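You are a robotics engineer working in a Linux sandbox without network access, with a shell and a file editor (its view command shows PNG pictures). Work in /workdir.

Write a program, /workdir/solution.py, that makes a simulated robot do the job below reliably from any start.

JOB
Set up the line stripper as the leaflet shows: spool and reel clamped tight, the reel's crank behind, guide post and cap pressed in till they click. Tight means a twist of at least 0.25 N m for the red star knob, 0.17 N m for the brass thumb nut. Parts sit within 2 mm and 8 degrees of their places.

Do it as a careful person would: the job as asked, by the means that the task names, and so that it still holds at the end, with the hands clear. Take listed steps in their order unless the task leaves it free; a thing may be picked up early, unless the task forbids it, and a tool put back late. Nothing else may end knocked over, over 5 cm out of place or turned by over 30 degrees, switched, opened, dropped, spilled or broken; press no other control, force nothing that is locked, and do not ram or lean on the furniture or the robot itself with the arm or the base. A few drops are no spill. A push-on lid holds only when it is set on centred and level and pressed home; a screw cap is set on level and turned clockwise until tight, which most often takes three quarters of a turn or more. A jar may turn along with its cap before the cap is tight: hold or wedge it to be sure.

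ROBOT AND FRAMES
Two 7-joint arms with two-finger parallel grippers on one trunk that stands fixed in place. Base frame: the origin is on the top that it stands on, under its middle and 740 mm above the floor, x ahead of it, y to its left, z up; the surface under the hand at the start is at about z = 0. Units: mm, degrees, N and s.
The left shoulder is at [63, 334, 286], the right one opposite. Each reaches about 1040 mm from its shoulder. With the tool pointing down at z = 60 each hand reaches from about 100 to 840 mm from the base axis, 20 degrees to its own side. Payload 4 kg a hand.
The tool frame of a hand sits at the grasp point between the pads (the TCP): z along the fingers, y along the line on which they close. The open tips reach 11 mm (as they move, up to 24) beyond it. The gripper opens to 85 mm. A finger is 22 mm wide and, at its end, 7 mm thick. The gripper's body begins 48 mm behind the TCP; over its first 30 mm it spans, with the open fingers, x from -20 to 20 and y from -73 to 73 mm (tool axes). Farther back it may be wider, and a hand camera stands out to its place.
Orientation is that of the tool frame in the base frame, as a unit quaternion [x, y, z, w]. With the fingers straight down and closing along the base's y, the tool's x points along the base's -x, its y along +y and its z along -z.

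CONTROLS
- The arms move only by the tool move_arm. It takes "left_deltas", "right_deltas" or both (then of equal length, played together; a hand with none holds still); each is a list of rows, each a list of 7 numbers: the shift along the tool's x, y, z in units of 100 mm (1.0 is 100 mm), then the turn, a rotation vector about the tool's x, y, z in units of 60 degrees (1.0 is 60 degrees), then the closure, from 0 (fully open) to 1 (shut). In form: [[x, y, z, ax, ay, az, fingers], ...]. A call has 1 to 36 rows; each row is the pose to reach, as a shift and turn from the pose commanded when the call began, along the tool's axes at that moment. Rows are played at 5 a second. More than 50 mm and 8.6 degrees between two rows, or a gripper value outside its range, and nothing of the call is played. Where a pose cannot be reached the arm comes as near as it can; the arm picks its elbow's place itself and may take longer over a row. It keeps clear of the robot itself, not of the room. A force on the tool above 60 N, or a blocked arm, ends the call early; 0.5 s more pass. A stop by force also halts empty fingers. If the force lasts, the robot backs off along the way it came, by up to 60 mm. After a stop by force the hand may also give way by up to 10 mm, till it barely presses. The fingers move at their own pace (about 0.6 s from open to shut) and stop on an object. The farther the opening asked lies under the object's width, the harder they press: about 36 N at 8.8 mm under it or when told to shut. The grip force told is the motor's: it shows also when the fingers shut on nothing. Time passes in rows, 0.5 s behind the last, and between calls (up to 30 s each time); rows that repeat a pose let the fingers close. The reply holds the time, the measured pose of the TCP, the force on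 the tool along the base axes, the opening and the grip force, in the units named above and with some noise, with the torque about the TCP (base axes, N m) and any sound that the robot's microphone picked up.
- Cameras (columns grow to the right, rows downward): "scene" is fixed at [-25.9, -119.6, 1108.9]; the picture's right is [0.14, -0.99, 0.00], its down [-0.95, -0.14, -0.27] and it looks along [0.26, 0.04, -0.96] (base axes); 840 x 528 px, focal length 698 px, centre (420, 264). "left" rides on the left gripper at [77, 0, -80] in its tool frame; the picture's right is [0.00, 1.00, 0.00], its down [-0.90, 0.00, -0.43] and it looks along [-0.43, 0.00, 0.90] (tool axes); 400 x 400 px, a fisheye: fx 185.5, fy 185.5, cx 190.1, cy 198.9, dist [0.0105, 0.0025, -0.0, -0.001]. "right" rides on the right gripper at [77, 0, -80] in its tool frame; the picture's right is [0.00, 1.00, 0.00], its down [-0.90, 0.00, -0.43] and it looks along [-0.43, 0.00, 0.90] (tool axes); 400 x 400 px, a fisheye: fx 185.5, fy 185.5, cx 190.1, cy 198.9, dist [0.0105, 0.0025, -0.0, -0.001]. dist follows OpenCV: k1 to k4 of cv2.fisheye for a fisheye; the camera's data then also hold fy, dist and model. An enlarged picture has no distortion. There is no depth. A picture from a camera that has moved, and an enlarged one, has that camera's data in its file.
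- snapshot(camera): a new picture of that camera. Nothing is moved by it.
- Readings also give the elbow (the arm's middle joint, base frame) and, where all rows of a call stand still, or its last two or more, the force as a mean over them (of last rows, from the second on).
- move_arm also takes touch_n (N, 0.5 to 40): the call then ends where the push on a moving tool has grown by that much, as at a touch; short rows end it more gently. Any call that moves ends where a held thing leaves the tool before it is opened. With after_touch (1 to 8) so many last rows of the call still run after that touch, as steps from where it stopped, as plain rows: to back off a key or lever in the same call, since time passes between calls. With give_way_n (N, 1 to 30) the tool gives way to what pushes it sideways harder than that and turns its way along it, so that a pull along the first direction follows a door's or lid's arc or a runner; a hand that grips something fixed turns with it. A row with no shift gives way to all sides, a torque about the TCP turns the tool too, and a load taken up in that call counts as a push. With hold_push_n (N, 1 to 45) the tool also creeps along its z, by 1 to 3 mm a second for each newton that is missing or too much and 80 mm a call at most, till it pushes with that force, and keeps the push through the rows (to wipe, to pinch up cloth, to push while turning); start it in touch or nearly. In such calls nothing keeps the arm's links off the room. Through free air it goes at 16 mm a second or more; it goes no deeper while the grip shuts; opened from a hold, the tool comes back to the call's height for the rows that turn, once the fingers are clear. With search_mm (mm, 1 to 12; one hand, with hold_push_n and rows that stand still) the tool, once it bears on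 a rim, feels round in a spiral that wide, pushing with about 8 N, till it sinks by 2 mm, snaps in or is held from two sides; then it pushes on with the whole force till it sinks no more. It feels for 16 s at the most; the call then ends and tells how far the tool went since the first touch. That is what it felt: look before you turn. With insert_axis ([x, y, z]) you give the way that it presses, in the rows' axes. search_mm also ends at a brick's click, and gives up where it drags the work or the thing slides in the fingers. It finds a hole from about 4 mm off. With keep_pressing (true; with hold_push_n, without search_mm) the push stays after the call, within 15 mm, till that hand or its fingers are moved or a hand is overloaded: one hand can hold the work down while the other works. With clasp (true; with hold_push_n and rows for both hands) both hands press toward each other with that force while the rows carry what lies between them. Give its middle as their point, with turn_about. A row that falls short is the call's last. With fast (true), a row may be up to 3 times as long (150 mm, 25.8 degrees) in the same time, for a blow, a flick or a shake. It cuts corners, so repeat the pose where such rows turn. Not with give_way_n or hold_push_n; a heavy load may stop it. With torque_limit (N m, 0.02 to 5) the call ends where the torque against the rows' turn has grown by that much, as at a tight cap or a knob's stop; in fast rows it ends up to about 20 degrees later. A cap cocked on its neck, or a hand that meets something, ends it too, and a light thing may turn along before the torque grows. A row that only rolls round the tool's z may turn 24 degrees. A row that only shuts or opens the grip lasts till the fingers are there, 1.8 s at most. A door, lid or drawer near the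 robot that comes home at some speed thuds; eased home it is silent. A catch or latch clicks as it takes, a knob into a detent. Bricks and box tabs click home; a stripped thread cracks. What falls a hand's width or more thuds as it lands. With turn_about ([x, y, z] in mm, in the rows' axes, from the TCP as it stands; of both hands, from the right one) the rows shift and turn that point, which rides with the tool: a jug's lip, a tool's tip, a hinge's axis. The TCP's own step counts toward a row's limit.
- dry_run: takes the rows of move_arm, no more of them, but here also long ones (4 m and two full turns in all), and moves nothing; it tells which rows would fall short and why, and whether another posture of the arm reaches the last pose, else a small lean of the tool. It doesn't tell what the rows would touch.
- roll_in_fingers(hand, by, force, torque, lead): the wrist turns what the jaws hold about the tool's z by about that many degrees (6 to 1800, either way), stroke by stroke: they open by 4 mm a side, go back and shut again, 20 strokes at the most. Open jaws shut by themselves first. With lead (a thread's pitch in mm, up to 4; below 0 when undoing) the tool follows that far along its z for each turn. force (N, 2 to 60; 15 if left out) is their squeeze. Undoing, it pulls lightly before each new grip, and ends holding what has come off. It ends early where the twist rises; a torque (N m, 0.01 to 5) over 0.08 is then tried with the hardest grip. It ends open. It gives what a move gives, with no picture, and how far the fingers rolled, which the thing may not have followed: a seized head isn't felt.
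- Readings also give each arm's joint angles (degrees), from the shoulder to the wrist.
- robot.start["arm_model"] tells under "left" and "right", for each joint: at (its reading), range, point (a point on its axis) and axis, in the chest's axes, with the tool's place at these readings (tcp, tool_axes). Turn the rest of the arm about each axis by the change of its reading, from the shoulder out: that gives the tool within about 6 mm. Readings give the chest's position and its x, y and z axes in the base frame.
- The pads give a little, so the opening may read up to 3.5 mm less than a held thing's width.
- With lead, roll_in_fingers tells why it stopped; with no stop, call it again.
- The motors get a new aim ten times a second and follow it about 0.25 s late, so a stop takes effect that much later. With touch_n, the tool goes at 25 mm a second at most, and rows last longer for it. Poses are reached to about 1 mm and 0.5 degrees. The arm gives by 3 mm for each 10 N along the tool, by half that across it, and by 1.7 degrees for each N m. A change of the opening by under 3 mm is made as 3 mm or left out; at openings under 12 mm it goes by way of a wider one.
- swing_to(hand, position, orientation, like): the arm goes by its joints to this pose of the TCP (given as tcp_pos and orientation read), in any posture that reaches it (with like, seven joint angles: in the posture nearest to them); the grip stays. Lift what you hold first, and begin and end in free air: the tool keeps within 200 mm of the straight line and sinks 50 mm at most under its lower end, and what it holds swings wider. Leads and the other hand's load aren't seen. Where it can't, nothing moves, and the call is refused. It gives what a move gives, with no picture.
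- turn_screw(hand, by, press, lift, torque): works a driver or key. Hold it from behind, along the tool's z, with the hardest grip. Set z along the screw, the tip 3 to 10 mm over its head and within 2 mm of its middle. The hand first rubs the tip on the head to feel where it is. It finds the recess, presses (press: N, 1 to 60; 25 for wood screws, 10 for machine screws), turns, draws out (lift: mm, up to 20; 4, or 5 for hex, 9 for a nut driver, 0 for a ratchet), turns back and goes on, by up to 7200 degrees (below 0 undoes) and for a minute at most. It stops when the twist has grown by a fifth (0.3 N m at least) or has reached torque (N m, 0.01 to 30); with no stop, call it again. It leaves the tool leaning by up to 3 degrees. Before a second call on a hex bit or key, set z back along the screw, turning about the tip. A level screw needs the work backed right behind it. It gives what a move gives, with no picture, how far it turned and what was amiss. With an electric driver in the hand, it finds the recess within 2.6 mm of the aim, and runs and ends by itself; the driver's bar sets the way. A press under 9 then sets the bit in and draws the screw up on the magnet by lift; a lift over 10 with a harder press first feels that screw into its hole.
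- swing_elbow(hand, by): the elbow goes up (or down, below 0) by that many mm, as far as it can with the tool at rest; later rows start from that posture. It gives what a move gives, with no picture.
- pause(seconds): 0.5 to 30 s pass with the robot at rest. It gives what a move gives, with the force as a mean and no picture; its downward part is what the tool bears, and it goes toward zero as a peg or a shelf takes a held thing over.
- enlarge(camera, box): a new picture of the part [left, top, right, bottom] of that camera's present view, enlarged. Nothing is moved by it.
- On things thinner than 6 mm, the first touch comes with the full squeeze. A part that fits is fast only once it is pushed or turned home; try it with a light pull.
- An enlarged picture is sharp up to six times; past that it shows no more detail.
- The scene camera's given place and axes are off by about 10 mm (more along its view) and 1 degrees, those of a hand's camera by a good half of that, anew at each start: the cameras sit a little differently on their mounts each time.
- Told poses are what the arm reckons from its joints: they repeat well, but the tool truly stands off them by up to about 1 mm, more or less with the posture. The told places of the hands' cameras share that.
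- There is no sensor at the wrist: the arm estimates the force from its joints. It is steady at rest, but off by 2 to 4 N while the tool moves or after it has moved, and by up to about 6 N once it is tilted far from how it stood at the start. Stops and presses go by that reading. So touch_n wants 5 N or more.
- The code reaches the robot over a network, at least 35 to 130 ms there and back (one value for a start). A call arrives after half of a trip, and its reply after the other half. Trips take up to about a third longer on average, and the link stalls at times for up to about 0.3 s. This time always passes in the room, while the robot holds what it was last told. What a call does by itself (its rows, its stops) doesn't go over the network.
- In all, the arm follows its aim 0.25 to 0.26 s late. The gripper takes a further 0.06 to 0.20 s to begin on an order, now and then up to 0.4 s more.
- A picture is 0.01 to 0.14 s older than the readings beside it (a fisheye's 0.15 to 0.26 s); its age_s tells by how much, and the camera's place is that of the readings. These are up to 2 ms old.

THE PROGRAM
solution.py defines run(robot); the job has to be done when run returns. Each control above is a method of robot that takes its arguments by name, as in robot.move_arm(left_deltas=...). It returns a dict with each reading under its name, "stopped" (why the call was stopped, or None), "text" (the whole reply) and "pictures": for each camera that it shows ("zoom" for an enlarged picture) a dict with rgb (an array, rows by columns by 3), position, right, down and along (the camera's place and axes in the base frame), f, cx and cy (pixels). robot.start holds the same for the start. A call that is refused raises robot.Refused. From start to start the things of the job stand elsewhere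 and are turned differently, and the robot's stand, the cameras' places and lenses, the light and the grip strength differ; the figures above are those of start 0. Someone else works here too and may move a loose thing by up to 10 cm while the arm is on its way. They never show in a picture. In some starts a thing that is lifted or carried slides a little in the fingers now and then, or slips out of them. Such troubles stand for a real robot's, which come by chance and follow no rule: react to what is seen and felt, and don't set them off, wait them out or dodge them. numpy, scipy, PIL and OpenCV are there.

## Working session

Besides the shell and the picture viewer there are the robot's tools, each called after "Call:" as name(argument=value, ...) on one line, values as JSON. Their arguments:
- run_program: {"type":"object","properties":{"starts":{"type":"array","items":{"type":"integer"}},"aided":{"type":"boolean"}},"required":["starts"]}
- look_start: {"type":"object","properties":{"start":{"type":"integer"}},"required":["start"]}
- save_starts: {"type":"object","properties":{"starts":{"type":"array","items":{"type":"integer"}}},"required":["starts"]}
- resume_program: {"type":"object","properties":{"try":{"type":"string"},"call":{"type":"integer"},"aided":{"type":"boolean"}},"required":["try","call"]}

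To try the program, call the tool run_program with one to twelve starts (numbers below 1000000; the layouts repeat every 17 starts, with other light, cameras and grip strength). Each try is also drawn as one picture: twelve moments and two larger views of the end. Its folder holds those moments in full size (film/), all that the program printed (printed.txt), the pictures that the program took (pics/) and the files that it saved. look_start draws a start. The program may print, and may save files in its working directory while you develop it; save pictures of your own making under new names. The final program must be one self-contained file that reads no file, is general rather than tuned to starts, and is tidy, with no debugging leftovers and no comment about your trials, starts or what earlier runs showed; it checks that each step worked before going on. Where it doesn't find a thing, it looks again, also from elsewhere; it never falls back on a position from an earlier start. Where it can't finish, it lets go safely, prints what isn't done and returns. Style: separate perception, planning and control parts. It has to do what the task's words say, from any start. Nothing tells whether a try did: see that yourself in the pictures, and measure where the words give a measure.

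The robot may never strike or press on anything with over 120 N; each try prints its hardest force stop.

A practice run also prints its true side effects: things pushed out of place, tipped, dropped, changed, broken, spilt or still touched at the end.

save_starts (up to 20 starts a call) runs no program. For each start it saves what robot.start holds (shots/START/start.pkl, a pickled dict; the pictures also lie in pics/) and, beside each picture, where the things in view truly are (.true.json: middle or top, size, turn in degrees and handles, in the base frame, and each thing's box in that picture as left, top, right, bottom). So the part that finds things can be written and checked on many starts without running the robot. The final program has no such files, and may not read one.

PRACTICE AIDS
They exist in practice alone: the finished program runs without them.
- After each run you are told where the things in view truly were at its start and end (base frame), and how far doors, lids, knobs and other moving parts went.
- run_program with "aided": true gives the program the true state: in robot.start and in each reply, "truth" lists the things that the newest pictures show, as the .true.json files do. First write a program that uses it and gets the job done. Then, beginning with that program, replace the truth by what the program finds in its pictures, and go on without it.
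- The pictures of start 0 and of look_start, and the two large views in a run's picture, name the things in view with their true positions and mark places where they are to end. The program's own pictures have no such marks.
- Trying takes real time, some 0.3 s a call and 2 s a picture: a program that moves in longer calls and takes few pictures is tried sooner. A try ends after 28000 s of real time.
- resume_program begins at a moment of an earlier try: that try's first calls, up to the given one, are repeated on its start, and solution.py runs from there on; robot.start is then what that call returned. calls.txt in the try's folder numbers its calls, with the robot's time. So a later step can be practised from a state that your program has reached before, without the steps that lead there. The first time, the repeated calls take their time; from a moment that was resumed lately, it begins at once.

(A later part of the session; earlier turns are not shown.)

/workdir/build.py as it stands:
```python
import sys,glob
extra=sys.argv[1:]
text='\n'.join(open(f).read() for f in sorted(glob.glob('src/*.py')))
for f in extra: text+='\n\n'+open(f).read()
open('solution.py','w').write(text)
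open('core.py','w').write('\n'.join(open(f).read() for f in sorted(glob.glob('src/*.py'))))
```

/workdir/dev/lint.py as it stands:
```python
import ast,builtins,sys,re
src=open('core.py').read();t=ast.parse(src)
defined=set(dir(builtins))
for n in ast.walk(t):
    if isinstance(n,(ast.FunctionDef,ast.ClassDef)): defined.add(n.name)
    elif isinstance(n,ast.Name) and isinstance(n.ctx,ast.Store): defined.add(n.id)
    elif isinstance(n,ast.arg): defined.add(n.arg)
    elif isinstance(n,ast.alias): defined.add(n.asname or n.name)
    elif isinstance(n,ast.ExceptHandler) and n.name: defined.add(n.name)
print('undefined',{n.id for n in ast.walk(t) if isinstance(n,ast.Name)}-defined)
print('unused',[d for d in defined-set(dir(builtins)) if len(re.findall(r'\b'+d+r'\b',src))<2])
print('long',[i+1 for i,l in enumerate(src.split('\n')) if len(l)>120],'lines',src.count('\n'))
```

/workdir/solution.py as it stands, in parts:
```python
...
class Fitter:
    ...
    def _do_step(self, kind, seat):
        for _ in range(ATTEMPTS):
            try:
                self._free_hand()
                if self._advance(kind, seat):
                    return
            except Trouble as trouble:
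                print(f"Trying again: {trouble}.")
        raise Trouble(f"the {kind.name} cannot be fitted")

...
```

Call:
resume_program(try="033_start127", call=746, aided=true)

```text
start 127: the program ran to its end; ended at 2292 s after 155 calls; force stops 0; side effects: none; picture: runs/034_start127/film.png
truly, at the start (base frame, mm): silver drive plate middle [342.0, -70.0, 17.0], turned -172.0 degrees; cream take-up spool middle [417.0, 223.0, 40.0], turned 81.0 degrees; black clamp disc middle [160.0, 56.0, 5.0], turned -153.0 degrees; brass guide roller middle [507.0, 355.0, 20.0], turned 107.0 degrees; small braid reel middle [362.0, -406.0, 59.0], turned -107.0 degrees; black foot clamp middle [265.0, -341.0, 15.0], turned -88.0 degrees; black foot clamp middle [241.0, -439.0, 15.0], turned -107.0 degrees; red star knob middle [361.0, 483.0, 13.0], turned 50.0 degrees; steel guide post middle [435.0, 70.0, 65.0], turned -90.0 degrees; blue roller cap middle [424.0, -195.0, 8.0], turned 85.0 degrees; brass thumb nut middle [283.0, -477.0, 17.0], turned 11.0 degrees; brass thumb nut middle [220.0, -240.0, 11.0], turned -68.0 degrees; parts board middle [296.0, -406.0, 8.0], turned -107.0 degrees; leaflet middle [594.0, 0.0, 133.0], turned -90.0 degrees; parts board middle [435.0, 0.0, 15.0], turned -90.0 degrees
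truly, at the end (base frame, mm): cream take-up spool middle [284.0, 155.0, 110.0], turned 90.0 degrees; black clamp disc middle [285.0, 156.0, 155.0], turned -92.0 degrees; brass guide roller middle [330.0, 51.0, 101.0], turned 77.0 degrees; small braid reel middle [278.0, -104.0, 71.0], turned -90.0 degrees; black foot clamp middle [260.0, -23.0, 33.0], turned -90.0 degrees; black foot clamp middle [260.0, -187.0, 33.0], turned -90.0 degrees; red star knob middle [285.0, 155.0, 168.0], turned -68.0 degrees; steel guide post middle [330.0, 50.0, 71.0], turned -90.0 degrees; blue roller cap middle [330.0, 50.0, 120.0], turned 86.0 degrees; brass thumb nut middle [260.0, -187.0, 45.0], turned 18.0 degrees; brass thumb nut middle [260.0, -23.0, 45.0], turned -116.0 degrees; parts board middle [296.0, -406.0, 8.0], turned -107.0 degrees; parts board middle [386.0, 375.0, 5.0], turned -78.0 degrees
left 180 true yaw,z [(-109.0, 45.0), (-109.0, 45.0), (-110.0, 45.0), (-111.0, 45.0), (-116.0, 45.0)] twists [0.27, 0.41, 0.33, 0.31, 0.21, 0.36, 0.23, 0.25, 0.28, 0.0, -0.06, 0.11] mean 0.225 open jaws [0.01, -0.05, -0.02, 0.0, -0.01, -0.01, 0.01, -0.01] mean -0.010
left 180 true yaw,z [(25.0, 45.0), (24.0, 45.0), (23.0, 45.0), (22.0, 45.0), (18.0, 45.0)] twists [0.23, 0.31, 0.38, 0.28, 0.31, 0.29, 0.21, 0.21, 0.09, 0.19, 0.25, 0.24] mean 0.249 open jaws [0.02, 0.0, -0.02, -0.01, 0.02, -0.01, 0.02, 0.0] mean 0.002
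```

```bash
cd /workdir && python3 build.py && md5sum solution.py runs/033_start118/solution.py runs/032_start116/solution.py 2>&1; python3 dev/lint.py; grep -n -i "open(\|pickle\|truth\|imwrite\|debug\|todo\|trial\|np.load\|np.save" solution.py; sed -n 1,18p solution.py; for d in runs/032_start* runs/033_start*; do echo "$d: $(grep -h 'Trying again\|Stopped\|Not fitted\|stays turned' $d/printed.txt 2>/dev/null | sed 's/Trying again: //' | tr '\n' ' ') | $(tail -1 $d/printed.txt 2>/dev/null)"; done
```

```text
5a5e6b8cd5c3c6924ecbfa2f3dcd904f  solution.py
5a5e6b8cd5c3c6924ecbfa2f3dcd904f  runs/033_start118/solution.py
5a5e6b8cd5c3c6924ecbfa2f3dcd904f  runs/032_start116/solution.py
undefined set()
unused ['run', '__add__', '__lt__', '__iter__']
long [] lines 2499
"""Sets up the line stripper as its leaflet shows.

Parts of the program: geometry and models, perception, planning, control, and the job itself.
Lengths are in mm, angles in degrees; a pose is a 4 x 4 matrix in the base frame.
"""
import contextlib
import itertools
import math
from collections import Counter
from dataclasses import dataclass
from functools import cached_property, lru_cache

import cv2
import numpy as np
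from scipy.optimize import least_squares
from scipy.spatial.transform import Rotation


runs/032_start116: the blue roller cap has slipped out. the black foot clamp is not where it was. the black foot clamp has slipped out. the black foot clamp was no longer in its place.  | The stripper is set up.
runs/032_start117:  | The stripper is set up.
runs/032_start119: the cream take-up spool has slipped out. the brass thumb nut has slipped out.  | The stripper is set up.
runs/032_start121:  | The stripper is set up.
runs/032_start122: the blue roller cap is not where it was. the blue roller cap was no longer in its place.  | The stripper is set up.
runs/032_start125:  | The stripper is set up.
runs/032_start126: the cream take-up spool has slipped out. the brass guide roller has slipped out. the brass thumb nut has slipped out. the fingers have landed on something.  | The stripper is set up.
runs/032_start128:  | The stripper is set up.
runs/033_start118:  | The stripper is set up.
runs/033_start120:  | The stripper is set up.
runs/033_start123:  | The stripper is set up.
runs/033_start124: the black foot clamp has slipped out.  | The stripper is set up.
runs/033_start127:  | The stripper is set up.
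runs/033_start129:  | The stripper is set up.
runs/033_start131:  | The stripper is set up.
runs/033_start132:  | The stripper is set up.
```

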